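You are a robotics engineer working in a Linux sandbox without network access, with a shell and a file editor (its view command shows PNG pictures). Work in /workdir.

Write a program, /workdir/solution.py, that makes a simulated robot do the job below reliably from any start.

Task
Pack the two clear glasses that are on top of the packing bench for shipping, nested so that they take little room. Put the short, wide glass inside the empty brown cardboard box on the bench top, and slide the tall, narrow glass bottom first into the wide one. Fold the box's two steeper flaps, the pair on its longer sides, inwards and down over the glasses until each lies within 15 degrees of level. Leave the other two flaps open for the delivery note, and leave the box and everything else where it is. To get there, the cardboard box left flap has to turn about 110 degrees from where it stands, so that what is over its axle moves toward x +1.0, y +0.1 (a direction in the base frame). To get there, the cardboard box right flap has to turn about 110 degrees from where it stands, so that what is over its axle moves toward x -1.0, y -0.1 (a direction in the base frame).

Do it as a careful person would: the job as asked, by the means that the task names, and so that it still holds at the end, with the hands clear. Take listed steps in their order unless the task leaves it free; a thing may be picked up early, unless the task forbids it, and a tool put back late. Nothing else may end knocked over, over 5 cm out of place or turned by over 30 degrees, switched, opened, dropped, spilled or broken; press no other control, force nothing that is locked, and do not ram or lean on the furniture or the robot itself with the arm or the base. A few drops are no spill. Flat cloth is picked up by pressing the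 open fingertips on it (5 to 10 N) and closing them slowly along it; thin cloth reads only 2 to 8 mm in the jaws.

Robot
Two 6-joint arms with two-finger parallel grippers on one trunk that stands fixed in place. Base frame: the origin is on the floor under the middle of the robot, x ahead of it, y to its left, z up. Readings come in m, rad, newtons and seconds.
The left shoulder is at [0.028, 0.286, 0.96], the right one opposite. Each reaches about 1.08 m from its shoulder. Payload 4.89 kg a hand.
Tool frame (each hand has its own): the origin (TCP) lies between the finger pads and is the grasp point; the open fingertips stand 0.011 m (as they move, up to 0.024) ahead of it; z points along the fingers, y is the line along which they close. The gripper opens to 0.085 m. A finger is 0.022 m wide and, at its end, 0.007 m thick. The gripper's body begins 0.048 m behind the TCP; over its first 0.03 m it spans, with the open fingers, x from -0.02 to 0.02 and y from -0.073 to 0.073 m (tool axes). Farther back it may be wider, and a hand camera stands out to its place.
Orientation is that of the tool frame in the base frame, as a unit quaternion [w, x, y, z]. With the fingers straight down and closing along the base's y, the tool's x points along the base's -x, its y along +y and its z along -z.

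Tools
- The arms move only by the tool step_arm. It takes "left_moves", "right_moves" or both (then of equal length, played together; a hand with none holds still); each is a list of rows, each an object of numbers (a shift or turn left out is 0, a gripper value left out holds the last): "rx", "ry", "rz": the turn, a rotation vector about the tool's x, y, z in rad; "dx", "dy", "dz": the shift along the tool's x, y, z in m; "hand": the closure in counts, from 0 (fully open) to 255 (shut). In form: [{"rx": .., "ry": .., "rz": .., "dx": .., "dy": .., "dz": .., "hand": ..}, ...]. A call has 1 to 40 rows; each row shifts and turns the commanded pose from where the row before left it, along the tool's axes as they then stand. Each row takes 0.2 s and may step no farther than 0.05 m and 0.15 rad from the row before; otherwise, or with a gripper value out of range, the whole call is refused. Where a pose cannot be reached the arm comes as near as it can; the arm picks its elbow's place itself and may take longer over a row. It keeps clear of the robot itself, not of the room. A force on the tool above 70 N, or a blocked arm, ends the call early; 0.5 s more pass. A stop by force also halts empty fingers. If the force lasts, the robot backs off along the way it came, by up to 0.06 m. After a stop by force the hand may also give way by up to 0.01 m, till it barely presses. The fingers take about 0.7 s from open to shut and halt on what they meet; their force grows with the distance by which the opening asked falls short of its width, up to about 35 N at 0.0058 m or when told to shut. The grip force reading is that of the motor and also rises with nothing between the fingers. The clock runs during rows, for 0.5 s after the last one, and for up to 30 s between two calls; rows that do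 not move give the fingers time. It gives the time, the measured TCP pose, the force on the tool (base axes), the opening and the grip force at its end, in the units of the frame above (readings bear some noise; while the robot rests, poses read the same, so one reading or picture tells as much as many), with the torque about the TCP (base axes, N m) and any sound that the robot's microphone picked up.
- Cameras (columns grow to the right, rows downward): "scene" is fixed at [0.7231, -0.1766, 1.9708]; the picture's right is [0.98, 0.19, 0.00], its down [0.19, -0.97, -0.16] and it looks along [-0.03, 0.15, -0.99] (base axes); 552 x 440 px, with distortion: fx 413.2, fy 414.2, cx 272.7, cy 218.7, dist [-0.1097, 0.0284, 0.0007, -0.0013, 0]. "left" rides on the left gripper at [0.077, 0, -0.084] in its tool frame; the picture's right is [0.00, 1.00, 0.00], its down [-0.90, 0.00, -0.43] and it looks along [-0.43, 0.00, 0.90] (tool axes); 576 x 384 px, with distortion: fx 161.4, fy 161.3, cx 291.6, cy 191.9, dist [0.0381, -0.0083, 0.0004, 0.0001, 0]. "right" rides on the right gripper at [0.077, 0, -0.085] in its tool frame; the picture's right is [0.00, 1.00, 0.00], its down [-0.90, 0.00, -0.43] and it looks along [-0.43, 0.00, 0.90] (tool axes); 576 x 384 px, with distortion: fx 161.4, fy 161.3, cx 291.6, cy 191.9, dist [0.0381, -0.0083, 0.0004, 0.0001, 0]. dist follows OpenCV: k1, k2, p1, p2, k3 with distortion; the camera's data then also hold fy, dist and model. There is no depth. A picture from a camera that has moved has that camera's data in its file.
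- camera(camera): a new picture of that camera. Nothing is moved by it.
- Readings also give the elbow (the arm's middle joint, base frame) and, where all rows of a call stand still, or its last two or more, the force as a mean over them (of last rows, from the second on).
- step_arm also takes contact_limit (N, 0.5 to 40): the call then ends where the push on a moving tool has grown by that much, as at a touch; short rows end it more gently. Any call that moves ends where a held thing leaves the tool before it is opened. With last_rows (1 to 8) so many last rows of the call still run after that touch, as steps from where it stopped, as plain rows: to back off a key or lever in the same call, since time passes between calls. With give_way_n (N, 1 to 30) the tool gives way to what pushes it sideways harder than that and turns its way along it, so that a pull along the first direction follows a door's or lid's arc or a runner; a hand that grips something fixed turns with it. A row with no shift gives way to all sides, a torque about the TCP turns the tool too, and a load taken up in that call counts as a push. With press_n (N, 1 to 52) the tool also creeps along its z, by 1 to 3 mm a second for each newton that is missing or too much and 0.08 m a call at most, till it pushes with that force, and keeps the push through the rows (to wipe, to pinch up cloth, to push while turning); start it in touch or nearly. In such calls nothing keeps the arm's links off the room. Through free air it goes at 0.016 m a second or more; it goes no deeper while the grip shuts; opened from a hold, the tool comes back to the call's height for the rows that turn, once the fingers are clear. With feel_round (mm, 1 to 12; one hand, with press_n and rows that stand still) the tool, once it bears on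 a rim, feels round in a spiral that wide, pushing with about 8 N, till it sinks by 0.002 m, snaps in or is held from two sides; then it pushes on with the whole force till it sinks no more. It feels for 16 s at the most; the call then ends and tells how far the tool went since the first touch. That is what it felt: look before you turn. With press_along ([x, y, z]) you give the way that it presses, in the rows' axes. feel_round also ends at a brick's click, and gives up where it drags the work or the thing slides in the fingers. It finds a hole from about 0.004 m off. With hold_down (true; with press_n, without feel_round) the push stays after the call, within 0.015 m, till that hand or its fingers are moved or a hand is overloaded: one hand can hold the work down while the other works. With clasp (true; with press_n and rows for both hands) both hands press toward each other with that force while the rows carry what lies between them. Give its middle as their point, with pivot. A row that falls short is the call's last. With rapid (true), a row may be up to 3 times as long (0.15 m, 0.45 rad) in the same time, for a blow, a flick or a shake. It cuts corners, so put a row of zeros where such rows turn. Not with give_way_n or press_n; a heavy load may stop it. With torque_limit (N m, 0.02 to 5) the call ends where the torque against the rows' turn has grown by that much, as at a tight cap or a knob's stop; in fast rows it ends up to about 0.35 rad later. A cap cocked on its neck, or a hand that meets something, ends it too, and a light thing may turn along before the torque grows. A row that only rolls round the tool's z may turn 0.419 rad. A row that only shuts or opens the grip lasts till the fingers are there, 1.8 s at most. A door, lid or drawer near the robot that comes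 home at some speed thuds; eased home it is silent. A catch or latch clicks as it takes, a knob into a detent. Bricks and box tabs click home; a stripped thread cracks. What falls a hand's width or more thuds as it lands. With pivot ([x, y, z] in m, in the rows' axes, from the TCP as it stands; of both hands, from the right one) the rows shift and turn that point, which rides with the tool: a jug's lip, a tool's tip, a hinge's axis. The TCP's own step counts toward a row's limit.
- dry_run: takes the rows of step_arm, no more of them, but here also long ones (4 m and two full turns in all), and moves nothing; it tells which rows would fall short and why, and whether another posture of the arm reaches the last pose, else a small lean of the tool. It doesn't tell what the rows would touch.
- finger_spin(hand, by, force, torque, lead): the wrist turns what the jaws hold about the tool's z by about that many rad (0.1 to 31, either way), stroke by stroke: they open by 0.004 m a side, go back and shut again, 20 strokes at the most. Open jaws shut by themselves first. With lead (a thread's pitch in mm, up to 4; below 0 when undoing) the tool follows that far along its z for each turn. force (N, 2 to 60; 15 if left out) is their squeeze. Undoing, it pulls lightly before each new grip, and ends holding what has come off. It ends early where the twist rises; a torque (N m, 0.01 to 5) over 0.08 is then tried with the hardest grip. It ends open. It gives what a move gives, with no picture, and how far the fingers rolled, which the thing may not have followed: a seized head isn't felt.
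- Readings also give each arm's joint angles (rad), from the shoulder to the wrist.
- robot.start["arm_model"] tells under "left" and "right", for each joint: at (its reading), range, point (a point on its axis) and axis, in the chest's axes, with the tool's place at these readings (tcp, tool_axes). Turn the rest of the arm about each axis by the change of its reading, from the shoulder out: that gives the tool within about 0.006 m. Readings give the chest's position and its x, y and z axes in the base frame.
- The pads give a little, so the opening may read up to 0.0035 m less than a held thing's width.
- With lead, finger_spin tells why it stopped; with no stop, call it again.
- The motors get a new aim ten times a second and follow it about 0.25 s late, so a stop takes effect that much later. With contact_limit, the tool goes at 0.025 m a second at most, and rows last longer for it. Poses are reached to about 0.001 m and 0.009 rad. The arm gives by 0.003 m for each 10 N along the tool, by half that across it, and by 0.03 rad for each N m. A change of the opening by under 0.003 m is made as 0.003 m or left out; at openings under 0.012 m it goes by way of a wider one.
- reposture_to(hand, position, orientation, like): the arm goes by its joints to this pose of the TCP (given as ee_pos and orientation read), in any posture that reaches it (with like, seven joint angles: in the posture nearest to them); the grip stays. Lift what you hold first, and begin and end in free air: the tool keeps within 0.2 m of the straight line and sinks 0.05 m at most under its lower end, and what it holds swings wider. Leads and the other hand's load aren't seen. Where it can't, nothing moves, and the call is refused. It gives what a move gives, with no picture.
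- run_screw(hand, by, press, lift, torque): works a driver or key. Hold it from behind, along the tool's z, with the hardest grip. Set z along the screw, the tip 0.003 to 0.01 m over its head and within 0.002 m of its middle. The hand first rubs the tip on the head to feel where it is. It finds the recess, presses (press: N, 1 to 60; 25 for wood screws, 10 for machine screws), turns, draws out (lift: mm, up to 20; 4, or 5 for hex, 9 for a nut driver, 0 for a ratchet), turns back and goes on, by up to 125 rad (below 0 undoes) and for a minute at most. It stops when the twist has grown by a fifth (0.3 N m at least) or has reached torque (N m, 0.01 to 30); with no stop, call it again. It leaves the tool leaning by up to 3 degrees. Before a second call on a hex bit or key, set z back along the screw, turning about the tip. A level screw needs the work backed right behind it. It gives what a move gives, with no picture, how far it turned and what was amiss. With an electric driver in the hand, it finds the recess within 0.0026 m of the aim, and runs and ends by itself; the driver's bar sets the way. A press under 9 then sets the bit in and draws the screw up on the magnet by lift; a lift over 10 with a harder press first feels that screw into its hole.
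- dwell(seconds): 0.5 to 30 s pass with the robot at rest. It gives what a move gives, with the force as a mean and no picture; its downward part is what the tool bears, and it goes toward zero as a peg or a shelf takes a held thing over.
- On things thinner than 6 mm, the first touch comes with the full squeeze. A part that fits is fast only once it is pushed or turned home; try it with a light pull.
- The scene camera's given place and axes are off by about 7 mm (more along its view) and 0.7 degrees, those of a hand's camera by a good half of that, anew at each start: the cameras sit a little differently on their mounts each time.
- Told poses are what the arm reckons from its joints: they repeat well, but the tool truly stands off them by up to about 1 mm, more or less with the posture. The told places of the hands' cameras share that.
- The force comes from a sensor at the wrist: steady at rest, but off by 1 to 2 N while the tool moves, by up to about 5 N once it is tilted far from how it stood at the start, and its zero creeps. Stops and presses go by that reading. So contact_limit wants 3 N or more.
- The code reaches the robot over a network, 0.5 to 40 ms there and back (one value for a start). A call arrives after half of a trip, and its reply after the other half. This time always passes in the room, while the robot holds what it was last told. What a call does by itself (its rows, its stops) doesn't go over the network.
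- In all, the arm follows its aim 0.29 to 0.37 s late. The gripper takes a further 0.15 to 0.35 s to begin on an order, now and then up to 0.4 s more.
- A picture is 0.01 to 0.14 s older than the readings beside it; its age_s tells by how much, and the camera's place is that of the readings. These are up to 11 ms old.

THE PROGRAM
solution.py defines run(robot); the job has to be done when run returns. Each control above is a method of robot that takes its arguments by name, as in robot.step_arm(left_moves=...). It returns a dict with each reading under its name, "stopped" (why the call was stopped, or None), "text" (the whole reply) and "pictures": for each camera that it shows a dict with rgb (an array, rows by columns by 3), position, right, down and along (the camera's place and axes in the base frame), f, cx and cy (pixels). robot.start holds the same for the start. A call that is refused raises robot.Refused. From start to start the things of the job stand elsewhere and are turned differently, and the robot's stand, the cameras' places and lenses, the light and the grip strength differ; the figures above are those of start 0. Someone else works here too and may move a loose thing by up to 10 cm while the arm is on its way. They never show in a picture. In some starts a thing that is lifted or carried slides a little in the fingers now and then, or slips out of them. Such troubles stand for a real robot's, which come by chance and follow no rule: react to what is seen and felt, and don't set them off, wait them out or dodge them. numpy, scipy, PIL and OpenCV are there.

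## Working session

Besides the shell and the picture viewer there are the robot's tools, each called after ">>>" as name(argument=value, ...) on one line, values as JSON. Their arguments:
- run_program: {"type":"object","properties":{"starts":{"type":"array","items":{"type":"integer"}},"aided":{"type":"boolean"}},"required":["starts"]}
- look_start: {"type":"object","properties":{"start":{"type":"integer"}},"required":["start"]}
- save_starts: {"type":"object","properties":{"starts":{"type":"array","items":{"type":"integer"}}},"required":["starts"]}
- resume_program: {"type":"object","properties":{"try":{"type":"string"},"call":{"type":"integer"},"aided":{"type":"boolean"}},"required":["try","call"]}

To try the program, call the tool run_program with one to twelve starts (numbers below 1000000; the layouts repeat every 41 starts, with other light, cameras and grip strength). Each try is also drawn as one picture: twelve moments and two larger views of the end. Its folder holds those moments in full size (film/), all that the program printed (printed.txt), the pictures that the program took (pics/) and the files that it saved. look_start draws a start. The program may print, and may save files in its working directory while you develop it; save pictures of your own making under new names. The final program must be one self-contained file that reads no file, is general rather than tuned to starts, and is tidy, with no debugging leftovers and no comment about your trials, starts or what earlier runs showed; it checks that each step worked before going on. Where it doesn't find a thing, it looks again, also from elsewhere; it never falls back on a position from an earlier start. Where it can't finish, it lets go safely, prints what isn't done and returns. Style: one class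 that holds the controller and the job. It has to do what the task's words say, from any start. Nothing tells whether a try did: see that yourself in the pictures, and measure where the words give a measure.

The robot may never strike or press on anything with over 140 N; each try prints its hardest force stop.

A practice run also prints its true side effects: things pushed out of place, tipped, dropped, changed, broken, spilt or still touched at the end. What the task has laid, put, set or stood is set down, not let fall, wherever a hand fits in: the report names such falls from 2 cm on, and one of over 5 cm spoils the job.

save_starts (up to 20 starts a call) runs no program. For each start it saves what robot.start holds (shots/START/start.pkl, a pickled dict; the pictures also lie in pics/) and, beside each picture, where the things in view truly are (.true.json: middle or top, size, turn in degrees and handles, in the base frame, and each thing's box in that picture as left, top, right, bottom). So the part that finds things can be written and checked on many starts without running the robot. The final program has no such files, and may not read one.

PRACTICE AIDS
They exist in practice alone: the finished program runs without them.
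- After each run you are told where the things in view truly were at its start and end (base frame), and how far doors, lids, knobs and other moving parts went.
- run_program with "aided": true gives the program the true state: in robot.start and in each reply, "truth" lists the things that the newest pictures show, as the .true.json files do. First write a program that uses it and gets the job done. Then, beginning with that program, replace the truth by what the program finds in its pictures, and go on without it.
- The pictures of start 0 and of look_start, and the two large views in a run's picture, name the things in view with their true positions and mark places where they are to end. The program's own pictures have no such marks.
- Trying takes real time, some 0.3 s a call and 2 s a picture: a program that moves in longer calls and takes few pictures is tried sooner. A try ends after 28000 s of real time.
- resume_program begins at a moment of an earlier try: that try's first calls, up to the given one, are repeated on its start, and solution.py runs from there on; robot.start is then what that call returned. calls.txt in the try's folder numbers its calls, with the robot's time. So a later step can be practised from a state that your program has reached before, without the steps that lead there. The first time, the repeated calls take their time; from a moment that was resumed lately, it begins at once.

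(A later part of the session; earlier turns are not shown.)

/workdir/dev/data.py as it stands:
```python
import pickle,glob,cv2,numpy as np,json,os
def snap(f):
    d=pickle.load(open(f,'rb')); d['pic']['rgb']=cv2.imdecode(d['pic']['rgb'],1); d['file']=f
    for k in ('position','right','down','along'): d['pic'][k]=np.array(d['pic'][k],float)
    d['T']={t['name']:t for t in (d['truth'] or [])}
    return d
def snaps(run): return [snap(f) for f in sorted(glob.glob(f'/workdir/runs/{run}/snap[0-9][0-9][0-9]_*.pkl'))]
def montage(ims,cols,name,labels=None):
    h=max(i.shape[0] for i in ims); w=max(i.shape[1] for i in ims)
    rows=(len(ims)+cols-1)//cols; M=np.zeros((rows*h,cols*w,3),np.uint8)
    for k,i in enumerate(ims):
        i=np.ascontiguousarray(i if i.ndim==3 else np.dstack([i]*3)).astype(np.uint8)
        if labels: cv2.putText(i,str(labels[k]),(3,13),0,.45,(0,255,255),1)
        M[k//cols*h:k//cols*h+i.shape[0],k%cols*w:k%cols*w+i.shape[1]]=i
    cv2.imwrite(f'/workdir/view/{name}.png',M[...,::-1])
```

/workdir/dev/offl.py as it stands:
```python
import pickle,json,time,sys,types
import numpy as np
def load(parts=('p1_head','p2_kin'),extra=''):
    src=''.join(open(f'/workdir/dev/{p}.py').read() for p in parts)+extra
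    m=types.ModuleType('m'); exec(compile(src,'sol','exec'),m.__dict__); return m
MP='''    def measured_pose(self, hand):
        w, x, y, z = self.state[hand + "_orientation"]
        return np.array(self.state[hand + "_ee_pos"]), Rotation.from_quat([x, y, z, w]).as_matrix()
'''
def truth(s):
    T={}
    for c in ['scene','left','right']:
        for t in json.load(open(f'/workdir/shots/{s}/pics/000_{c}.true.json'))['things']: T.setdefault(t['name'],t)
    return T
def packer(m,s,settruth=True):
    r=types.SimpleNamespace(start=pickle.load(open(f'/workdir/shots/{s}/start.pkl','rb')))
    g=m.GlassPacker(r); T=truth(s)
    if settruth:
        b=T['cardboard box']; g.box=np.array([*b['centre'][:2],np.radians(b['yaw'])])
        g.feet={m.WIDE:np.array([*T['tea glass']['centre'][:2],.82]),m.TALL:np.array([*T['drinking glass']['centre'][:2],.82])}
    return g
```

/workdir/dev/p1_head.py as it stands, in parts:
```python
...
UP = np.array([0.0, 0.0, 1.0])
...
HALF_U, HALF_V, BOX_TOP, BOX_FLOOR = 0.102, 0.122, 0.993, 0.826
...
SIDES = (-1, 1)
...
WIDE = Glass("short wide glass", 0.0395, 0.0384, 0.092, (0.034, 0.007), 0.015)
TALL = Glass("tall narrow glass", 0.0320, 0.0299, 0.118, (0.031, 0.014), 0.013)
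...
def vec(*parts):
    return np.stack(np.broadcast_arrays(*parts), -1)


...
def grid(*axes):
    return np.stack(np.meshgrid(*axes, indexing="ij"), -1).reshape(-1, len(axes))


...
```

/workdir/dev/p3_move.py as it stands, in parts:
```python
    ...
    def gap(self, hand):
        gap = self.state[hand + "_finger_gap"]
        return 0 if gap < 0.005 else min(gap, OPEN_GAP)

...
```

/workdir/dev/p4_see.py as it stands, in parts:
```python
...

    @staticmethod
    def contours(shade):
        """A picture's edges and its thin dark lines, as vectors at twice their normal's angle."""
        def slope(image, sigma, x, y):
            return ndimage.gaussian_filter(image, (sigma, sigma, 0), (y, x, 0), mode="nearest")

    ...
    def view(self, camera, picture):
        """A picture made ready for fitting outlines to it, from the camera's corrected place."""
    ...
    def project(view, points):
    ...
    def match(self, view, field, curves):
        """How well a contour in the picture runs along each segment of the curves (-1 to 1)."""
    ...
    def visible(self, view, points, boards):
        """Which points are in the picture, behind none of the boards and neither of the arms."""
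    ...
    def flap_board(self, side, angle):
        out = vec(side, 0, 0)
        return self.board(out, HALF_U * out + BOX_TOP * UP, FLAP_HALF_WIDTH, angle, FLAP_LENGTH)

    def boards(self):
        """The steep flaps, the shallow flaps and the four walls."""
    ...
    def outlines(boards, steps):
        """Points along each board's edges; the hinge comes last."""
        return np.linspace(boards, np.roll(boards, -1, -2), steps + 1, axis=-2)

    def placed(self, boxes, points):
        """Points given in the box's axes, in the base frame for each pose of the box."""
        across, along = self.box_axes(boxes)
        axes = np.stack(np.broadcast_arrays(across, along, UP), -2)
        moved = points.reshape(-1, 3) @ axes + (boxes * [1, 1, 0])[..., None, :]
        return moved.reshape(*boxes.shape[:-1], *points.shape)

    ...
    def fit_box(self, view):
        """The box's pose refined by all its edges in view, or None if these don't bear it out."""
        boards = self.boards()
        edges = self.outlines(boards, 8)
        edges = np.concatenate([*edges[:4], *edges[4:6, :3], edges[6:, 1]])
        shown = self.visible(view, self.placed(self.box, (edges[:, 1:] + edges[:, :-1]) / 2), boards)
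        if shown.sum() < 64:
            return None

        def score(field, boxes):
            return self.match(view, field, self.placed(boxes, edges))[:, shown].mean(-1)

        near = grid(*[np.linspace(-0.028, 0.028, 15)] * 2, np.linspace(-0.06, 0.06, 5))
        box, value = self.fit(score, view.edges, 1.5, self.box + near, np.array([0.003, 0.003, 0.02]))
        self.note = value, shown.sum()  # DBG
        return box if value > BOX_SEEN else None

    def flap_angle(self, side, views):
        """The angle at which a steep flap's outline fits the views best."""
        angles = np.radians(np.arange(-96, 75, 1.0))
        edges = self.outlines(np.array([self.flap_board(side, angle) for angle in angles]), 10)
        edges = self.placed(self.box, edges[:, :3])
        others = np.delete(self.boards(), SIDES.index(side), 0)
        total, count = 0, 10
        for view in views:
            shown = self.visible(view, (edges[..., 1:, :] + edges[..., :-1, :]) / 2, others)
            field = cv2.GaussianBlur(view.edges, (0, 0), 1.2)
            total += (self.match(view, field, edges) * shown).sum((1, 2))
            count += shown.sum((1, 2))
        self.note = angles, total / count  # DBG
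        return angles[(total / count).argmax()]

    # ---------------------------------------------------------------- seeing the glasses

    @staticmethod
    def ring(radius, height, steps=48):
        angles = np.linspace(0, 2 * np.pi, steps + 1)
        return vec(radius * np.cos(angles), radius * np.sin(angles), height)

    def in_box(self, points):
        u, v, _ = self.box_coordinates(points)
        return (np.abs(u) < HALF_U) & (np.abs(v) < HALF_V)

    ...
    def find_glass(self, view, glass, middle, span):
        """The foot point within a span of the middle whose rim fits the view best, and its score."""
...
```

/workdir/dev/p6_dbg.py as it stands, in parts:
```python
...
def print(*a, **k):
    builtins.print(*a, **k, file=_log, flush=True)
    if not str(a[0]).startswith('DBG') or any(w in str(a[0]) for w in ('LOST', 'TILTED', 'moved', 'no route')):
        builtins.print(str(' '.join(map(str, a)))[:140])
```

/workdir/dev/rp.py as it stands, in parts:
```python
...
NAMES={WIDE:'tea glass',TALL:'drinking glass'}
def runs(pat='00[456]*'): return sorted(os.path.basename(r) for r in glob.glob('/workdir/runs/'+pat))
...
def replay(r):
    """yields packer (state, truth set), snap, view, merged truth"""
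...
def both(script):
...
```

>>> run_program(starts=[42,43,47,49], aided=true)

```text
start 42: the program ran to its end; ended at 152 s after 65 calls; force stops 0; side effects: none; picture: runs/007_start42/film.png
truly, at the start (base frame, m): tea glass middle [0.984, -0.326, 0.866], turned 168.0 degrees; cardboard box middle [0.756, 0.173, 0.906], turned -122.0 degrees; drinking glass middle [0.706, -0.302, 0.879], turned 160.0 degrees; cardboard box left flap middle [0.823, 0.282, 1.048], turned to 25.0 degrees (shut -90.0, open 60.0); cardboard box right flap middle [0.689, 0.064, 1.048], turned to 25.0 degrees (shut -90.0, open 60.0); cardboard box front flap middle [0.607, 0.264, 1.027], turned to 60.0 degrees (shut -90.0, open 60.0)
truly, at the end (base frame, m): tea glass middle [0.984, -0.326, 0.866], turned 168.0 degrees; cardboard box middle [0.756, 0.173, 0.906], turned -122.0 degrees; drinking glass middle [0.706, -0.302, 0.879], turned 160.0 degrees; cardboard box left flap middle [0.778, 0.208, 0.996], turned to -86.7 degrees (shut -90.0, open 60.0); cardboard box right flap middle [0.735, 0.138, 0.993], turned to -89.2 degrees (shut -90.0, open 60.0); cardboard box front flap middle [0.607, 0.264, 1.027], turned to 60.0 degrees (shut -90.0, open 60.0)
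truly, parts that move: cardboard box left flap turns from -90 (shut) to 60 (open) degrees: 25 at the start, -86.7 to 25.1 on the way, -86.7 at the end; cardboard box right flap turns from -90 (shut) to 60 (open) degrees: 25 at the start, -89.2 to 25 on the way, -89.2 at the end; cardboard box front flap turns from -90 (shut) to 60 (open) degrees: 60 at the start, 60 to 60 on the way, 60 at the end; cardboard box back flap turns from -90 (shut) to 60 (open) degrees: 60 at the start, 60 to 60 on the way, 60 at the end; brackets drawer slides from 0 (shut) to 312 (open) mm: 0 at the start, 0 to 0 on the way, 0 at the end; bag sealer arm turns from 36 (shut) to 0 (open) degrees: 36 at the start, 36 to 36 on the way, 36 at the end; packing tape drawer slides from 0 (shut) to 312 (open) mm: 0 at the start, 0 to 0 on the way, 0 at the end
flap 1 right 0.032 -10.0 -9.0
flap 1 right 0.035 -45.0 -44.0
flap 1 right 0.036 -70.0 -68.0
flap 1 right 0.036 -87.0 -86.0
flap -1 left 0.033 -28.0 -27.0
flap -1 left 0.036 -60.0 -59.0
flap -1 left 0.036 -76.0 -76.0
flap -1 left 0.036 -87.0 -87.0

start 43: the program ran to its end; ended at 146 s after 64 calls; force stops 0; side effects: none; picture: runs/007_start43/film.png
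truly, at the start (base frame, m): tea glass middle [0.984, -0.118, 0.866], turned 13.0 degrees; cardboard box middle [0.803, 0.092, 0.906], turned -115.0 degrees; drinking glass middle [0.816, -0.197, 0.879], turned 152.0 degrees; cardboard box left flap middle [0.858, 0.208, 1.048], turned to 25.0 degrees (shut -90.0, open 60.0); cardboard box right flap middle [0.748, -0.024, 1.048], turned to 25.0 degrees (shut -90.0, open 60.0); cardboard box front flap middle [0.645, 0.167, 1.027], turned to 60.0 degrees (shut -90.0, open 60.0)
truly, at the end (base frame, m): tea glass middle [0.984, -0.118, 0.866], turned 13.0 degrees; cardboard box middle [0.803, 0.092, 0.906], turned -115.0 degrees; drinking glass middle [0.816, -0.197, 0.879], turned 152.0 degrees; cardboard box left flap middle [0.821, 0.129, 0.997], turned to -85.9 degrees (shut -90.0, open 60.0); cardboard box right flap middle [0.785, 0.055, 0.994], turned to -88.6 degrees (shut -90.0, open 60.0)
truly, parts that move: cardboard box left flap turns from -90 (shut) to 60 (open) degrees: 25 at the start, -85.9 to 25.1 on the way, -85.9 at the end; cardboard box right flap turns from -90 (shut) to 60 (open) degrees: 25 at the start, -88.6 to 25 on the way, -88.6 at the end; cardboard box front flap turns from -90 (shut) to 60 (open) degrees: 60 at the start, 60 to 60 on the way, 60 at the end; cardboard box back flap turns from -90 (shut) to 60 (open) degrees: 60 at the start, 60 to 60 on the way, 60 at the end; brackets drawer slides from 0 (shut) to 312 (open) mm: 0 at the start, 0 to 0 on the way, 0 at the end; bag sealer arm turns from 36 (shut) to 0 (open) degrees: 36 at the start, 36 to 36 on the way, 36 at the end; packing tape drawer slides from 0 (shut) to 312 (open) mm: 0 at the start, 0 to 0 on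 the way, 0 at the end
flap 1 right 0.035 -10.0 -9.0
flap 1 right 0.036 -45.0 -43.0
flap 1 right 0.036 -70.0 -68.0
flap 1 right 0.036 -87.0 -86.0
flap -1 left 0.034 -28.0 -28.0
flap -1 left 0.035 -60.0 -58.0
flap -1 left 0.036 -76.0 -75.0
flap -1 left 0.036 -87.0 -86.0

start 47: the program ran to its end; ended at 153 s after 64 calls; force stops 0; side effects: none; picture: runs/007_start47/film.png
truly, at the start (base frame, m): tea glass middle [0.866, -0.389, 0.866], turned 161.0 degrees; cardboard box middle [0.782, 0.046, 0.906], turned -155.0 degrees; drinking glass middle [0.711, -0.233, 0.879], turned -108.0 degrees; cardboard box left flap middle [0.898, 0.099, 1.048], turned to 25.0 degrees (shut -90.0, open 60.0); cardboard box right flap middle [0.666, -0.007, 1.048], turned to 25.0 degrees (shut -90.0, open 60.0); cardboard box front flap middle [0.709, 0.205, 1.027], turned to 60.0 degrees (shut -90.0, open 60.0)
truly, at the end (base frame, m): tea glass middle [0.866, -0.389, 0.866], turned 161.0 degrees; cardboard box middle [0.782, 0.046, 0.906], turned -155.0 degrees; drinking glass middle [0.711, -0.233, 0.879], turned -108.0 degrees; cardboard box left flap middle [0.819, 0.063, 0.996], turned to -86.4 degrees (shut -90.0, open 60.0); cardboard box right flap middle [0.745, 0.029, 0.994], turned to -89.0 degrees (shut -90.0, open 60.0)
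truly, parts that move: cardboard box left flap turns from -90 (shut) to 60 (open) degrees: 25 at the start, -86.4 to 25.1 on the way, -86.4 at the end; cardboard box right flap turns from -90 (shut) to 60 (open) degrees: 25 at the start, -89 to 25 on the way, -89 at the end; cardboard box front flap turns from -90 (shut) to 60 (open) degrees: 60 at the start, 60 to 60 on the way, 60 at the end; cardboard box back flap turns from -90 (shut) to 60 (open) degrees: 60 at the start, 60 to 60 on the way, 60 at the end; hire remotes drawer slides from 0 (shut) to 312 (open) mm: 0 at the start, 0 to 0 on the way, 0 at the end; brackets drawer slides from 0 (shut) to 312 (open) mm: 0 at the start, 0 to 0 on the way, 0 at the end; bag sealer arm turns from 36 (shut) to 0 (open) degrees: 36 at the start, 36 to 36 on the way, 36 at the end
flap 1 right 0.034 -10.0 -8.0
flap 1 right 0.035 -45.0 -43.0
flap 1 right 0.036 -70.0 -68.0
flap 1 right 0.036 -87.0 -86.0
flap -1 left 0.02 -28.0 -29.0
flap -1 left 0.032 -60.0 -60.0
flap -1 left 0.036 -76.0 -76.0
flap -1 left 0.036 -87.0 -86.0

start 49: the program ran to its end; ended at 151 s after 64 calls; force stops 0; side effects: none; picture: runs/007_start49/film.png
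truly, at the start (base frame, m): tea glass middle [0.944, -0.179, 0.866], turned -2.0 degrees; cardboard box middle [0.857, 0.098, 0.906], turned 43.0 degrees; drinking glass middle [0.716, -0.343, 0.879], turned 141.0 degrees; cardboard box left flap middle [0.764, 0.011, 1.048], turned to 25.0 degrees (shut -90.0, open 60.0); cardboard box right flap middle [0.95, 0.185, 1.048], turned to 25.0 degrees (shut -90.0, open 60.0); cardboard box back flap middle [0.738, 0.225, 1.027], turned to 60.0 degrees (shut -90.0, open 60.0)
truly, at the end (base frame, m): tea glass middle [0.944, -0.179, 0.866], turned -2.0 degrees; cardboard box middle [0.857, 0.098, 0.906], turned 43.0 degrees; drinking glass middle [0.716, -0.343, 0.879], turned 141.0 degrees; cardboard box left flap middle [0.827, 0.07, 0.993], turned to -89.4 degrees (shut -90.0, open 60.0); cardboard box right flap middle [0.887, 0.126, 0.996], turned to -87.0 degrees (shut -90.0, open 60.0)
truly, parts that move: cardboard box left flap turns from -90 (shut) to 60 (open) degrees: 25 at the start, -89.4 to 25 on the way, -89.4 at the end; cardboard box right flap turns from -90 (shut) to 60 (open) degrees: 25 at the start, -87 to 25.1 on the way, -87 at the end; cardboard box back flap turns from -90 (shut) to 60 (open) degrees: 60 at the start, 60 to 60 on the way, 60 at the end; cardboard box front flap turns from -90 (shut) to 60 (open) degrees: 60 at the start, 60 to 60 on the way, 60 at the end; hire remotes drawer slides from 0 (shut) to 312 (open) mm: 0 at the start, 0 to 0 on the way, 0 at the end; brackets drawer slides from 0 (shut) to 312 (open) mm: 0 at the start, 0 to 0 on the way, 0 at the end; bag sealer arm turns from 36 (shut) to 0 (open) degrees: 36 at the start, 36 to 36 on the way, 36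 at the end
flap -1 right 0.035 -10.0 -9.0
flap -1 right 0.035 -45.0 -44.0
flap -1 right 0.036 -70.0 -69.0
flap -1 right 0.036 -87.0 -87.0
flap 1 left 0.022 -28.0 -28.0
flap 1 left 0.033 -60.0 -60.0
flap 1 left 0.036 -76.0 -77.0
flap 1 left 0.036 -87.0 -87.0
```

```bash
cd /workdir/dev; cat > w2.py <<'E'
from rp import *
angles = np.radians(np.arange(-96, 75, 1.0))
def parts(g,side,view):
    B=np.array([g.flap_board(side, angle) for angle in angles])
    edges = g.placed(g.box, g.outlines(B, 10)[:, :3]); mid=(edges[..., 1:, :] + edges[..., :-1, :]) / 2
    others = np.delete(g.boards(), SIDES.index(side), 0)
    shown = g.visible(view, mid, others)
    ab=grid(np.linspace(.1,.9,13),np.linspace(.1,.9,7))
    P=g.placed(g.box,B[:,None,0]+ab[:,:1]*(B[:,None,1]-B[:,None,0])+ab[:,1:]*(B[:,None,3]-B[:,None,0]))
    x,y=g.project(view,P); sh=cv2.remap(view.shade.mean(-1),x,y,cv2.INTER_LINEAR); en=cv2.remap(np.linalg.norm(view.edges,axis=-1),x,y,cv2.INTER_LINEAR)
    return dict(shown=shown,h=mid[...,2]-BOX_TOP,m0=g.match(view,view.edges,edges),m1=g.match(view,cv2.GaussianBlur(view.edges,(0,0),1.2),edges),sh=sh,en=en,iv=g.visible(view,P,others))
def script(k,add):
  out=[]
  rng=np.random.default_rng(0)
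  for r in runs('00[4567]*')[k::2]:
    last=None
    for g,s,v,T in replay(r):
        tb=g.box.copy(); h=s['name']; shut=g.gap(h if h!='scene' else last or 'right')==0
        if h!='scene': last=h; hv=v; ha=(g.aim,g.state); fresh=True
        elif shut:
            g.box=tb+rng.normal(size=3)*[.0015,.0015,.007]
            n=sum(a<0 for a in g.flaps.values())
            for side in SIDES:
                sc=parts(g,side,v); now=g.aim,g.state; g.aim,g.state=ha; hp=parts(g,side,hv); g.aim,g.state=now
                out.append(dict(r=r,tag=s['tag'],n=n,t=g.flaps[side],o=g.flaps[-side],scene=sc,hand=hp,f=s['file']))
  pickle.dump(out,open(f'flap{k}.pkl','wb'))
both(script)
E
time python3 w2.py; cat > w3.py <<'E'
from rp import *
angles = np.radians(np.arange(-96, 75, 1.0))
D=pickle.load(open('flap0.pkl','rb'))+pickle.load(open('flap1.pkl','rb'))
def ev(f,name):
    res={}
    for d in D:
        sc=f(d); t=d['t']; a=angles[sc.argmax()]
        cls='up' if t>.3 else 'level' if t<-1.45 else 'part'
        res.setdefault(('park' if d['tag'] in('parked','end') else 'gl',cls),[]).append((np.degrees(a-t),sc[np.abs(angles-t)<.15].max()-sc[np.abs(angles-t)>.25].max(),np.degrees(a)))
    print(name)
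    for k in sorted(res):
        a=np.array(res[k]); print('  ',k,len(a),'bad',(np.abs(a[:,0])>8).sum(),'says level',(a[:,2]<-77).sum(),np.sort(a[np.abs(a[:,0])>8,0])[:8],'margin',100*np.percentile(a[:,1],[0,10,50]))
def mk(key,l1,l2):
    def f(d):
        P=(d['scene'],d['hand'])
        e=sum((p[key]*p['shown']).sum((1,2)) for p in P)/(10+sum(p['shown'].sum((1,2)) for p in P))
        n=sum(p['iv'].sum(1) for p in P)+1
        dev=0
        for p in P:
            mean=(p['sh']*p['iv']).sum(1)/(p['iv'].sum(1)+1e-9)
            dev=dev+(np.abs(p['sh']-mean[:,None])*p['iv']).sum(1)
        return e-l1*dev/n-l2*sum((p['en']*p['iv']).sum(1) for p in P)/n
    return f
if __name__=='__main__':
  for a in (('m1',0,0),('m1',1,0),('m1',2,0),('m1',0,1),('m1',0,2),('m1',1,1),('m0',1,1)): ev(mk(*a),a)
E
python3 w3.py
```

```text
('m1', 0, 0)
   ('gl', 'level') 128 bad 2 says level 126 [ 8.6 12.1] margin [-0.5  8.7 20.1]
   ('gl', 'part') 24 bad 0 says level 1 [] margin [ 6.4  9.4 21.1]
   ('gl', 'up') 120 bad 31 says level 9 [-120.1 -118.1 -115.1 -111.1 -109.1 -109.1 -109.1 -105. ] margin [-28.2  -5.6   8.7]
   ('park', 'level') 76 bad 5 says level 73 [ 8.3  9.   9.6 12.5 45.6] margin [-0.2  7.3 16.9]
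   ('park', 'part') 24 bad 0 says level 0 [] margin [ 1.9  7.  17.9]
   ('park', 'up') 16 bad 8 says level 0 [-95.1 -94.1 -94.1 -93.1 -77.1 -77.1 -76.1 -71.1] margin [-16.8  -7.5  -1. ]
('m1', 1, 0)
   ('gl', 'level') 128 bad 3 says level 125 [ 8.6 12.1 14.1] margin [-0.6  9.8 22.4]
   ('gl', 'part') 24 bad 0 says level 1 [] margin [ 5.3 12.1 21.6]
   ('gl', 'up') 120 bad 11 says level 0 [-91.1 -91.1 -75.1 -43.1 -39.  -36.  -26.1 -26. ] margin [-23.6   2.6  19.4]
   ('park', 'level') 76 bad 4 says level 74 [ 8.3  9.   9.6 12.5] margin [ 0.2  8.  18.8]
   ('park', 'part') 24 bad 0 says level 0 [] margin [ 1.6  7.8 19.7]
   ('park', 'up') 16 bad 1 says level 0 [-94.1] margin [-5.8  6.1 15.5]
('m1', 2, 0)
   ('gl', 'level') 128 bad 4 says level 125 [ 8.6  9.6 13.1 14.1] margin [-4.2 10.2 22.8]
   ('gl', 'part') 24 bad 0 says level 1 [] margin [ 2.5 11.  21.9]
   ('gl', 'up') 120 bad 8 says level 0 [-90.1 -43.1 -39.  -36.  -26.  -14.1 -12.   -9.1] margin [-19.    4.2  23.5]
   ('park', 'level') 76 bad 4 says level 74 [ 8.3  9.   9.6 12.5] margin [ 0.5  8.1 19.5]
   ('park', 'part') 24 bad 0 says level 0 [] margin [ 1.3  5.8 20.3]
   ('park', 'up') 16 bad 0 says level 0 [] margin [ 2.4  5.9 17. ]
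('m1', 0, 1)
   ('gl', 'level') 128 bad 3 says level 127 [ 8.5  9.  13.1] margin [-1.7 11.3 23.6]
   ('gl', 'part') 24 bad 0 says level 1 [] margin [ 8.  12.2 24. ]
   ('gl', 'up') 120 bad 2 says level 1 [-104.1  -99.1] margin [-8.7 12.2 25.6]
   ('park', 'level') 76 bad 5 says level 73 [ 8.3  8.6  9.  11.5 11.5] margin [ 0.5  8.2 20.3]
   ('park', 'part') 24 bad 0 says level 0 [] margin [ 1.5  8.7 20.1]
   ('park', 'up') 16 bad 0 says level 0 [] margin [15.4 17.7 23. ]
('m1', 0, 2)
   ('gl', 'level') 128 bad 4 says level 126 [ 9.   9.5 10.6 13.1] margin [-3.  11.6 27.6]
   ('gl', 'part') 24 bad 0 says level 1 [] margin [ 8.2 12.2 22.6]
   ('gl', 'up') 120 bad 1 says level 0 [-99.1] margin [-9.3 18.1 29.9]
   ('park', 'level') 76 bad 5 says level 73 [-8.2  8.3  8.6 11.5 11.5] margin [ 1.2  7.1 23.2]
   ('park', 'part') 24 bad 0 says level 0 [] margin [ 1.1  9.9 20.6]
   ('park', 'up') 16 bad 0 says level 0 [] margin [19.  21.5 25.8]
('m1', 1, 1)
   ('gl', 'level') 128 bad 5 says level 126 [ 8.5  9.   9.6 13.1 15.1] margin [-2.3 11.9 24.9]
   ('gl', 'part') 24 bad 0 says level 1 [] margin [ 6.1 10.5 24.1]
   ('gl', 'up') 120 bad 0 says level 0 [] margin [ 4.2 18.2 31.3]
   ('park', 'level') 76 bad 5 says level 73 [ 8.3  9.   9.6 11.5 11.5] margin [ 0.8  8.2 21.1]
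   ('park', 'part') 24 bad 0 says level 0 [] margin [ 1.2  7.7 21.1]
   ('park', 'up') 16 bad 0 says level 0 [] margin [16.1 17.3 23. ]
('m0', 1, 1)
   ('gl', 'level') 128 bad 3 says level 127 [ 9.   9.6 15.1] margin [-1.2 12.4 27.1]
   ('gl', 'part') 24 bad 0 says level 1 [] margin [ 7.5 12.6 25.7]
   ('gl', 'up') 120 bad 1 says level 0 [-12.] margin [ 3.7 20.4 35. ]
   ('park', 'level') 76 bad 3 says level 75 [8.3 8.5 8.6] margin [ 1.4  8.7 23. ]
   ('park', 'part') 24 bad 1 says level 1 [-15.5] margin [-0.  10.6 23.7]
   ('park', 'up') 16 bad 0 says level 0 [] margin [17.2 19.9 27.6]
real	0m57.631s
user	1m44.842s
sys	0m1.141s
```

```bash
cd /workdir/dev; python3 - <<'E'
s=open('p4_see.py').read()
a=s.index('    def flap_angle'); b=s.index('    # ---------------------------------------------------------------- seeing the glasses')
s=s[:a]+'''    def flap_angle(self, side, views):
        """The angle at which a steep flap shows its outline and, within it, plain cardboard."""
        angles = np.radians(np.arange(-93, 66, 1.0))
        boards = self.placed(self.box, np.array([self.flap_board(side, angle) for angle in angles]))
        edges = self.outlines(boards, 10)[:, :3]
        shares = grid(np.linspace(0.1, 0.9, 13), np.linspace(0.1, 0.9, 7))
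        face = boards[:, :1] + shares @ (boards[:, [1, 3]] - boards[:, :1])
        others = np.delete(self.boards(), SIDES.index(side), 0)
        outline, outline_count, marks, face_count = 0, 10, 0, 1
        for view, shown, bare in ((view, self.visible(view, self.middles(edges), others),
                                   self.visible(view, face, others)) for view in views):
            soft = cv2.GaussianBlur(view.edges, (0, 0), 1.2)
            outline += (self.match(view, soft, edges) * shown).sum((1, 2))
            shade, contrast = (cv2.remap(image, *self.project(view, face), cv2.INTER_LINEAR) for image
                               in (view.shade.mean(-1), np.linalg.norm(view.edges, axis=-1)))
            usual = (shade * bare).sum(1) / np.maximum(bare.sum(1), 1)
            marks += ((np.abs(shade - usual[:, None]) + contrast) * bare).sum(1)
            outline_count += shown.sum((1, 2))
            face_count += bare.sum(1)
        return angles[(outline / outline_count - marks / face_count).argmax()]

'''+s[b:]
s=s.replace('''    def placed(self, boxes, points):''','''    @staticmethod
    def middles(curves):
        return (curves[..., 1:, :] + curves[..., :-1, :]) / 2

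    def placed(self, boxes, points):''')
s=s.replace("self.placed(self.box, (edges[:, 1:] + edges[:, :-1]) / 2)","self.placed(self.box, self.middles(edges))")
open('p4_see.py','w').write(s)
E
cat > w4.py <<'E'
from rp import *
def script(k,add):
    rng=np.random.default_rng(k)
    for r in runs()[k::2]:
        last=None
        for g,s,v,T in replay(r):
            h=s['name']
            if min(g.flaps.values())<0: break
            if h!='scene' and g.gap(h)==0: break
            for gl,t in g.feet.items():
                if NAMES[gl] not in s['T']: continue
                rim=t+g.ring(gl.rim,gl.height,24); vis=g.visible(v,rim,g.boards()).mean()
                dist=np.linalg.norm(t+gl.height*UP-v.position)
                tag=(('S' if h=='scene' else 'near' if dist<.19 else 'mid' if dist<.35 else 'far'),s['tag']+('H' if s['held'] else ''),gl.name[:4],'box' if g.in_box(t) else 'bench','vis' if vis>.6 else 'hid')
                if vis<.3: continue
                f,sc=g.find_glass(v,gl,t+rng.normal(size=3)*[.004,.004,0],.02)
                a=rng.uniform(0,7); off=t+rng.uniform(.04,.1)*vec(np.cos(a),np.sin(a),0)
                f2,sc2=g.find_glass(v,gl,off,.02)
                if np.linalg.norm((f2-t)[:2])<.012: sc2=0
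                add(tag,np.r_[np.linalg.norm((f-t)[:2])*1e3,sc*100,sc2*100])
def report(res):
    for k in sorted(res):
        a=np.array(res[k]); ok=a[:,1]>50
        if len(a)>3: print(' '.join(k).ljust(36),len(a),'seen',ok.sum(),'err',np.percentile(a[ok,0],[50,90,100]) if ok.any() else '','sc',np.percentile(a[:,1],[0,10,50]),'false',np.percentile(a[:,2],[50,90,100]))
import rp; rp.report=report
both(script)
E
time python3 w4.py
```

```text
S glance shor bench hid              14 seen 3 err [3.2 5.6 6.2] sc [17.1 31.2 40.8] false [14.9 22.9 24.3]
S glance shor bench vis              24 seen 19 err [3.2 4.8 6. ] sc [42.3 46.5 58.8] false [ 9.3 16.7 29.6]
S glance shor box vis                32 seen 9 err [2.8 6.2 6.7] sc [28.8 35.  44.9] false [12.2 19.  31.6]
S glance tall bench hid              4 seen 1 err [1.2 1.2 1.2] sc [20.1 21.7 28.6] false [19.6 24.2 24.8]
S glance tall bench vis              54 seen 52 err [3.4 6.  8.8] sc [43.4 56.8 73.8] false [10.5 21.4 30.3]
S glanceH shor box vis               24 seen 2 err [4.4 5.8 6.1] sc [23.7 30.4 39.8] false [15.6 24.4 36.4]
S glanceH tall bench vis             32 seen 32 err [3.4 6.1 7.7] sc [50.7 58.6 78. ] false [ 8.9 14.6 16.4]
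S survey shor bench vis              26 seen 26 err [3.3 5.1 6. ] sc [55.1 62.3 76.4] false [ 8. 13. 16.]
S survey tall bench vis              26 seen 26 err [3.4 5.5 7.6] sc [57.1 70.  77.9] false [ 8.7 18.9 26.2]
far glanceH shor box vis             26 seen 1 err [3.4 3.4 3.4] sc [22.7 26.4 34.1] false [15.9 22.7 27.9]
far glanceH tall bench vis           9 seen 8 err [2.9 3.6 4.6] sc [49.6 59.4 72.1] false [13.8 22.3 26.6]
far survey shor bench hid            4 seen 0 err  sc [33.  33.  34.6] false [13.9 20.5 22.8]
far survey shor bench vis            21 seen 20 err [2.8 5.9 9.1] sc [40.2 63.1 75.7] false [ 9.3 12.  18.1]
far survey tall bench vis            17 seen 16 err [2.  4.1 4.5] sc [47.1 54.8 72.9] false [11.3 20.  29. ]
far survey2 shor bench vis           7 seen 7 err [4.  5.1 5.4] sc [58.7 68.2 78.2] false [ 7.7 12.7 15.6]
mid aboveH shor box vis              26 seen 0 err  sc [21.9 24.2 29.2] false [14.2 18.7 22. ]
mid aboveH tall bench vis            5 seen 5 err [1.3 1.6 1.6] sc [67.1 69.3 77.6] false [ 9.8 14.1 17. ]
mid glance shor bench vis            39 seen 39 err [1.3 2.  2.4] sc [60.1 67.9 82.1] false [ 7.3 12.3 17.5]
mid glance tall bench vis            42 seen 42 err [1.1 2.  3.5] sc [63.  70.7 79.8] false [ 9.3 18.5 35.6]
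mid glanceH tall bench vis           10 seen 10 err [1.1 2.6 2.7] sc [74.2 79.4 86.9] false [14.6 20.4 27.2]
mid released shor box vis            7 seen 3 err [ 7.8 11.9 13. ] sc [35.9 40.4 48.5] false [12.6 20.2 27.2]
mid released tall bench vis          5 seen 5 err [1.3 1.7 1.8] sc [66.2 68.7 75.7] false [ 9.4 12.4 13.1]
mid survey2 shor bench vis           5 seen 5 err [2.1 3.7 3.9] sc [70.9 72.7 79.1] false [7.2 9.  9.5]
mid survey2 tall bench vis           10 seen 10 err [2.2 3.3 3.8] sc [71.3 74.4 83.2] false [ 8.1 23.6 30.6]
near glance shor bench vis           4 seen 4 err [1.5 1.7 1.8] sc [56.5 57.  65.3] false [ 8.3 12.3 13.1]
near glance tall bench vis           7 seen 7 err [0.6 1.1 1.7] sc [65.2 72.7 87. ] false [ 7.3 10.1 12.6]
near hover shor bench vis            42 seen 42 err [0.8 1.4 1.6] sc [52.7 62.1 78.5] false [ 9.7 15.  16.2]
near hover tall bench vis            37 seen 37 err [0.8 1.6 1.7] sc [60.4 73.9 84.5] false [ 9.6 17.7 19.4]
near released shor bench vis         12 seen 12 err [0.6 1.4 1.6] sc [57.7 61.6 76.9] false [10.5 13.4 13.6]
near released shor box vis           45 seen 16 err [ 3.  15.8 16.9] sc [22.2 31.5 41.3] false [11.1 15.  29.7]
near released tall bench vis         6 seen 6 err [0.9 1.7 2.1] sc [56.1 71.9 88.5] false [10.4 12.7 12.9]
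near released tall box vis           26 seen 11 err [0.9 1.1 2.3] sc [29.8 34.5 43.8] false [13.2 16.7 17.4]
real	0m37.247s
user	1m6.207s
sys	0m0.985s
```

```bash
cd /workdir/dev; cat > w5.py <<'E'
from rp import *
ims=[]; lab=[]
for r in runs()[2:20:3]:
    row={}
    for g,s,v,T in replay(r):
        if s['name']=='scene' or WIDE not in g.feet or not g.in_box(g.feet[WIDE]) or g.gap(s['name'])==0: continue
        key=s['tag']+('H' if s['held'] else '')+('T' if TALL in g.feet and g.in_box(g.feet[TALL]) else '')
        if key not in('released','glanceH','aboveH','releasedT'): continue
        x,y=g.project(v,g.feet[WIDE]+g.ring(WIDE.rim,WIDE.height)); c=np.array([x.mean(),y.mean()]); w=max(np.ptp(x),np.ptp(y))*.95
        k=250/(2*w); M=np.array([[k,0,125-k*c[0]],[0,k,125-k*c[1]]])
        im=cv2.warpAffine(s['pic']['rgb'],M,(250,250),flags=cv2.INTER_CUBIC); im=np.clip(im*(130/np.percentile(im,70)),0,255).astype(np.uint8)
        for a,b in zip(x[::4],y[::4]): cv2.circle(im,(int(125+k*(a-c[0])),int(125+k*(b-c[1]))),1,(0,255,0),-1)
        row[key]=im
    ims.append([row.get(k,np.zeros((250,250,3))) for k in ('released','glanceH','aboveH','releasedT')])
montage([i for col in zip(*ims) for i in col],len(ims),'m')
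E
python3 w5.py
```

```text
(no output)
```

View /workdir/view/m.png

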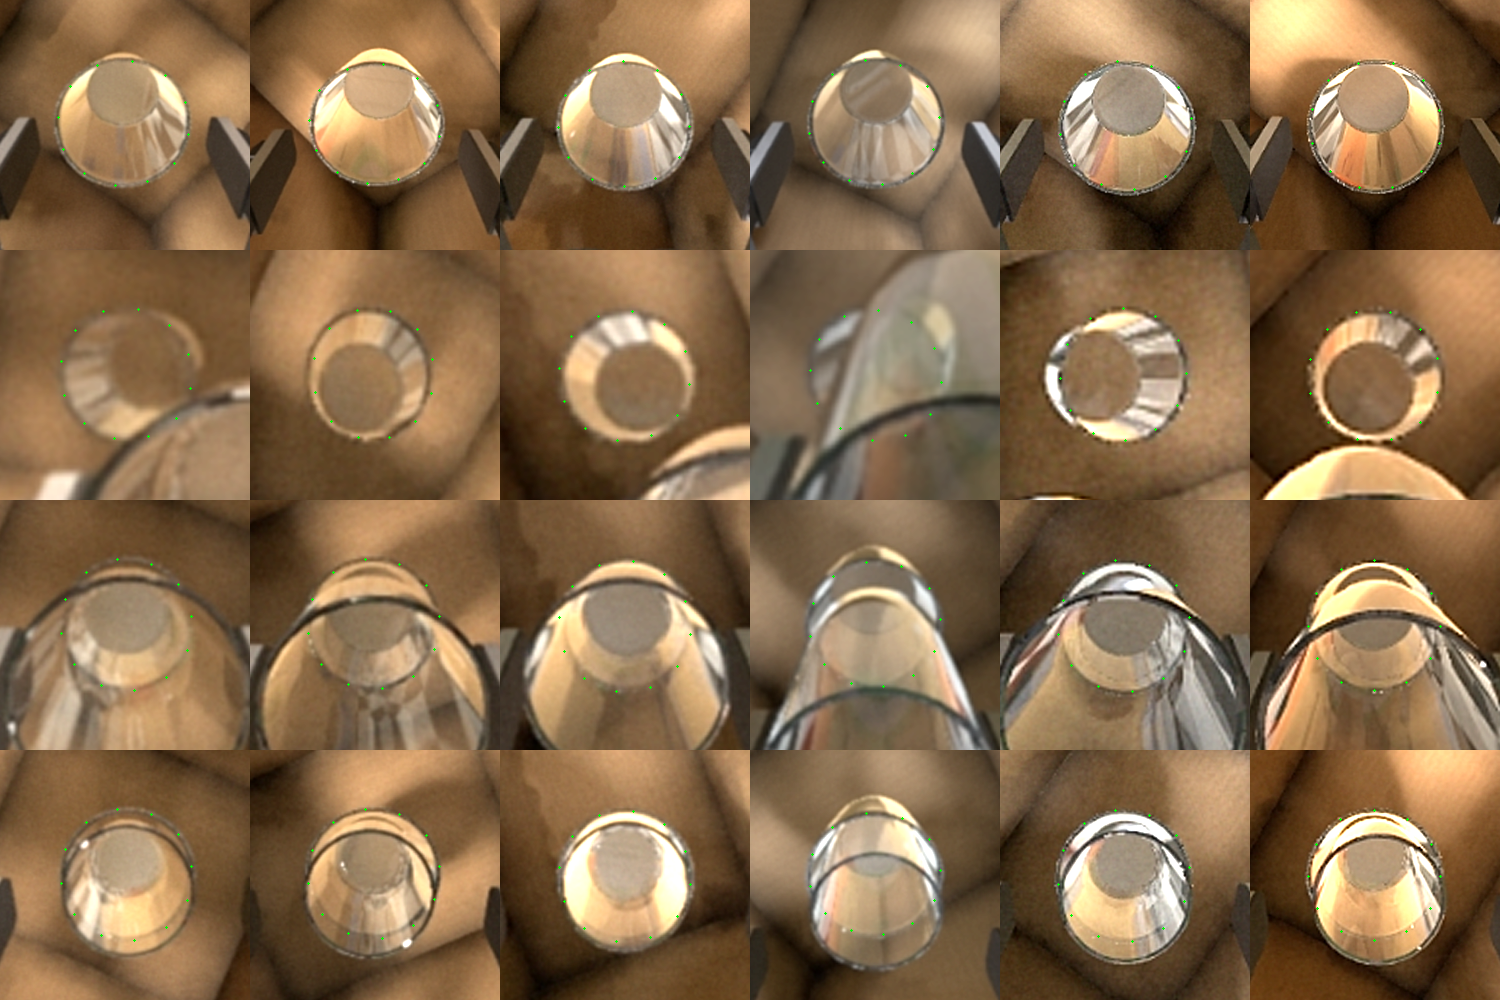

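```bash
cd /workdir/dev; cat > w4.py <<'E'
from rp import *
def script(k,add):
    rng=np.random.default_rng(k)
    for r in runs()[k::2]:
        last=None
        for g,s,v,T in replay(r):
            h=s['name']
            if min(g.flaps.values())<0: break
            if h!='scene' and g.gap(h)==0: break
            for gl,t in g.feet.items():
                if NAMES[gl] not in s['T']: continue
                if gl is WIDE and TALL in g.feet and g.in_box(g.feet[TALL]): continue
                rim=t+g.ring(gl.rim,gl.height,24); vis=g.visible(v,rim,g.boards()).mean()
                dist=np.linalg.norm(t+gl.height*UP-v.position)
                tag=(('S' if h=='scene' else 'hand'),s['tag']+('H' if s['held'] else ''),gl.name[:4] if g.in_box(t) else '','box' if g.in_box(t) else 'bench')
                if vis<.6: continue
                a=rng.uniform(0,7); off=t+rng.uniform(.04,.1)*vec(np.cos(a),np.sin(a),0); near=t+rng.normal(size=3)*[.004,.004,0]
                for w in (.3,.5,1):
                    vv=v._replace(lines=w*v.edges+(1-w)*v.lines)
                    f,sc=g.find_glass(vv,gl,near,.02)
                    f2,sc2=g.find_glass(vv,gl,off,.02 if h!='scene' else .1)
                    if np.linalg.norm((f2-t)[:2])<.012: sc2=0
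                    add((*tag,str(w)),np.r_[np.linalg.norm((f-t)[:2])*1e3,sc*100,sc2*100])
def report(res):
    for k in sorted(res):
        a=np.array(res[k]); ok=a[:,1]>45
        if len(a)>6: print(' '.join(k).ljust(30),len(a),'seen',ok.sum(),'err',np.percentile(a[ok,0],[50,90,100]) if ok.any() else '','sc',np.percentile(a[:,1],[0,10,50]),'false',np.percentile(a[:,2],[50,90,100]))
import rp; rp.report=report
both(script)
E
time python3 w4.py
```

```text
S glance  bench 0.3            80 seen 77 err [3.4 5.7 8.7] sc [39.2 48.5 68.3] false [0. 0. 0.]
S glance  bench 0.5            80 seen 77 err [3.4 5.7 8.3] sc [37.4 48.1 66.1] false [0. 0. 0.]
S glance  bench 1              80 seen 76 err [4.6 8.2 9.9] sc [39.3 54.8 66.8] false [0. 0. 0.]
S glance shor box 0.3          32 seen 27 err [2.7 5.5 8. ] sc [36.4 44.2 50.4] false [0. 0. 0.]
S glance shor box 0.5          32 seen 31 err [2.6 5.3 6.4] sc [42.6 50.1 54.8] false [0. 0. 0.]
S glance shor box 1            32 seen 32 err [2.1 3.8 4.9] sc [61.9 64.7 72.1] false [0. 0. 0.]
S glanceH  bench 0.3           32 seen 31 err [3.6 6.  7.6] sc [44.7 55.6 74.6] false [0. 0. 0.]
S glanceH  bench 0.5           32 seen 31 err [3.6 6.1 8. ] sc [41.1 54.8 72.7] false [0. 0. 0.]
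S glanceH  bench 1             32 seen 32 err [ 5.5  8.  11.7] sc [52.  60.9 72.4] false [0. 0. 0.]
S glanceH shor box 0.3         24 seen 10 err [2.5 4.  5.8] sc [30.3 37.7 43.3] false [ 0.  26.2 44.5]
S glanceH shor box 0.5         24 seen 16 err [ 3.2  6.3 18.9] sc [30.8 38.8 49.5] false [ 0.  27.9 47.3]
S glanceH shor box 1           24 seen 22 err [2.3 4.3 4.8] sc [36.6 47.3 64.8] false [ 0.  33.4 49.6]
S survey  bench 0.3            52 seen 52 err [3.3 5.3 7.6] sc [52.5 62.3 75.2] false [0. 0. 0.]
S survey  bench 0.5            52 seen 52 err [3.4 5.3 7.5] sc [50.7 61.1 74. ] false [0. 0. 0.]
S survey  bench 1              52 seen 52 err [ 4.9  8.1 10. ] sc [51.2 65.  74.9] false [0. 0. 0.]
hand aboveH  bench 0.3         7 seen 7 err [1.4 1.9 2.3] sc [60.1 65.6 76.2] false [10.1 14.8 15. ]
hand aboveH  bench 0.5         7 seen 7 err [1.4 1.8 2.2] sc [66.8 67.  75.6] false [10.7 18.3 20.2]
hand aboveH  bench 1           7 seen 7 err [1.9 2.6 2.9] sc [69.7 74.4 80.9] false [14.4 26.9 27.3]
hand aboveH shor box 0.3       26 seen 2 err [1.9 2.5 2.6] sc [25.4 28.7 34.5] false [14.  19.7 22.1]
hand aboveH shor box 0.5       26 seen 5 err [1.2 2.1 2.7] sc [31.7 33.1 38.8] false [16.9 22.7 28.9]
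hand aboveH shor box 1         26 seen 25 err [ 2.5  3.7 10.4] sc [39.9 46.9 51.9] false [24.5 35.4 42.9]
hand glance  bench 0.3         94 seen 93 err [1.1 2.  3.5] sc [13.7 66.6 79.3] false [ 9.4 15.7 31.9]
hand glance  bench 0.5         94 seen 93 err [1.1 2.  3.5] sc [12.4 67.5 78.7] false [11.  17.6 33.4]
hand glance  bench 1           94 seen 93 err [2.5 3.8 4.8] sc [15.1 68.6 81.1] false [16.4 28.5 54.7]
hand glanceH  bench 0.3        19 seen 19 err [2.  3.1 4.6] sc [53.8 65.4 79.3] false [11.1 22.5 27.1]
hand glanceH  bench 0.5        19 seen 19 err [2.  3.  4.7] sc [55.9 62.9 78.8] false [13.5 23.8 31.6]
hand glanceH  bench 1          19 seen 19 err [2.8 5.  6.2] sc [51.7 65.  80. ] false [20.7 34.2 44.6]
hand glanceH shor box 0.3      26 seen 8 err [4.  4.5 4.9] sc [23.7 31.2 41.1] false [16.5 22.4 26.2]
hand glanceH shor box 0.5      26 seen 15 err [3.7 5.  5.3] sc [23.5 32.7 46.8] false [19.7 25.9 30.7]
hand glanceH shor box 1        26 seen 23 err [2.6 4.2 4.6] sc [24.8 40.5 58.8] false [28.2 41.9 46.9]
hand hover  bench 0.3          81 seen 81 err [0.8 1.5 2.5] sc [50.8 67.6 81.6] false [10.4 16.5 27.3]
hand hover  bench 0.5          81 seen 81 err [0.8 1.5 2.5] sc [49.6 70.2 81.5] false [11.2 17.9 31. ]
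hand hover  bench 1            81 seen 81 err [1.6 2.4 4.3] sc [53.7 78.7 87.9] false [16.8 28.1 41.7]
hand released  bench 0.3       23 seen 23 err [0.8 1.6 2.1] sc [64.3 67.7 80.8] false [10.1 14.4 26.5]
hand released  bench 0.5       23 seen 23 err [0.8 1.6 2. ] sc [69.1 71.1 83.1] false [11.6 16.5 29.5]
hand released  bench 1         23 seen 23 err [1.7 2.2 3.1] sc [71.7 79.9 88.3] false [17.2 25.8 39.2]
hand released shor box 0.3     26 seen 17 err [0.9 1.5 4.7] sc [35.8 39.2 49.1] false [10.1 14.4 15.8]
hand released shor box 0.5     26 seen 26 err [1.  1.4 4.5] sc [46.  47.7 55.8] false [11.8 15.5 16.7]
hand released shor box 1       26 seen 26 err [1.8 2.9 3.6] sc [71.3 72.5 76.9] false [18.6 24.3 24.7]
hand released tall box 0.3     26 seen 24 err [0.8 1.3 2.3] sc [41.7 46.8 53.1] false [13.5 16.8 21.7]
hand released tall box 0.5     26 seen 26 err [0.8 1.3 2.2] sc [46.5 54.  58.3] false [16.3 19.9 22.7]
hand released tall box 1       26 seen 26 err [1.8 2.8 3.5] sc [62.4 72.5 80.8] false [25.2 29.8 34.9]
hand survey  bench 0.3         38 seen 37 err [2.6 4.7 9.1] sc [41.7 51.7 72.8] false [10.6 23.5 29. ]
hand survey  bench 0.5         38 seen 37 err [2.6 4.6 9.2] sc [38.3 53.9 70.9] false [11.4 22.9 27.6]
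hand survey  bench 1           38 seen 37 err [4.1 6.4 7.4] sc [39.2 57.2 73. ] false [16.9 30.3 33.8]
hand survey2  bench 0.3        23 seen 23 err [2.6 4.1 5.8] sc [58.8 70.4 79.6] false [ 9.1 14.2 17.2]
hand survey2  bench 0.5        23 seen 23 err [2.4 4.1 5.8] sc [58.8 69.8 78.6] false [ 9.  14.  16.1]
hand survey2  bench 1          23 seen 23 err [2.8 4.8 7.1] sc [62.6 71.6 78.9] false [13.7 22.4 23.9]
real	0m45.996s
user	1m22.137s
sys	0m0.811s
```

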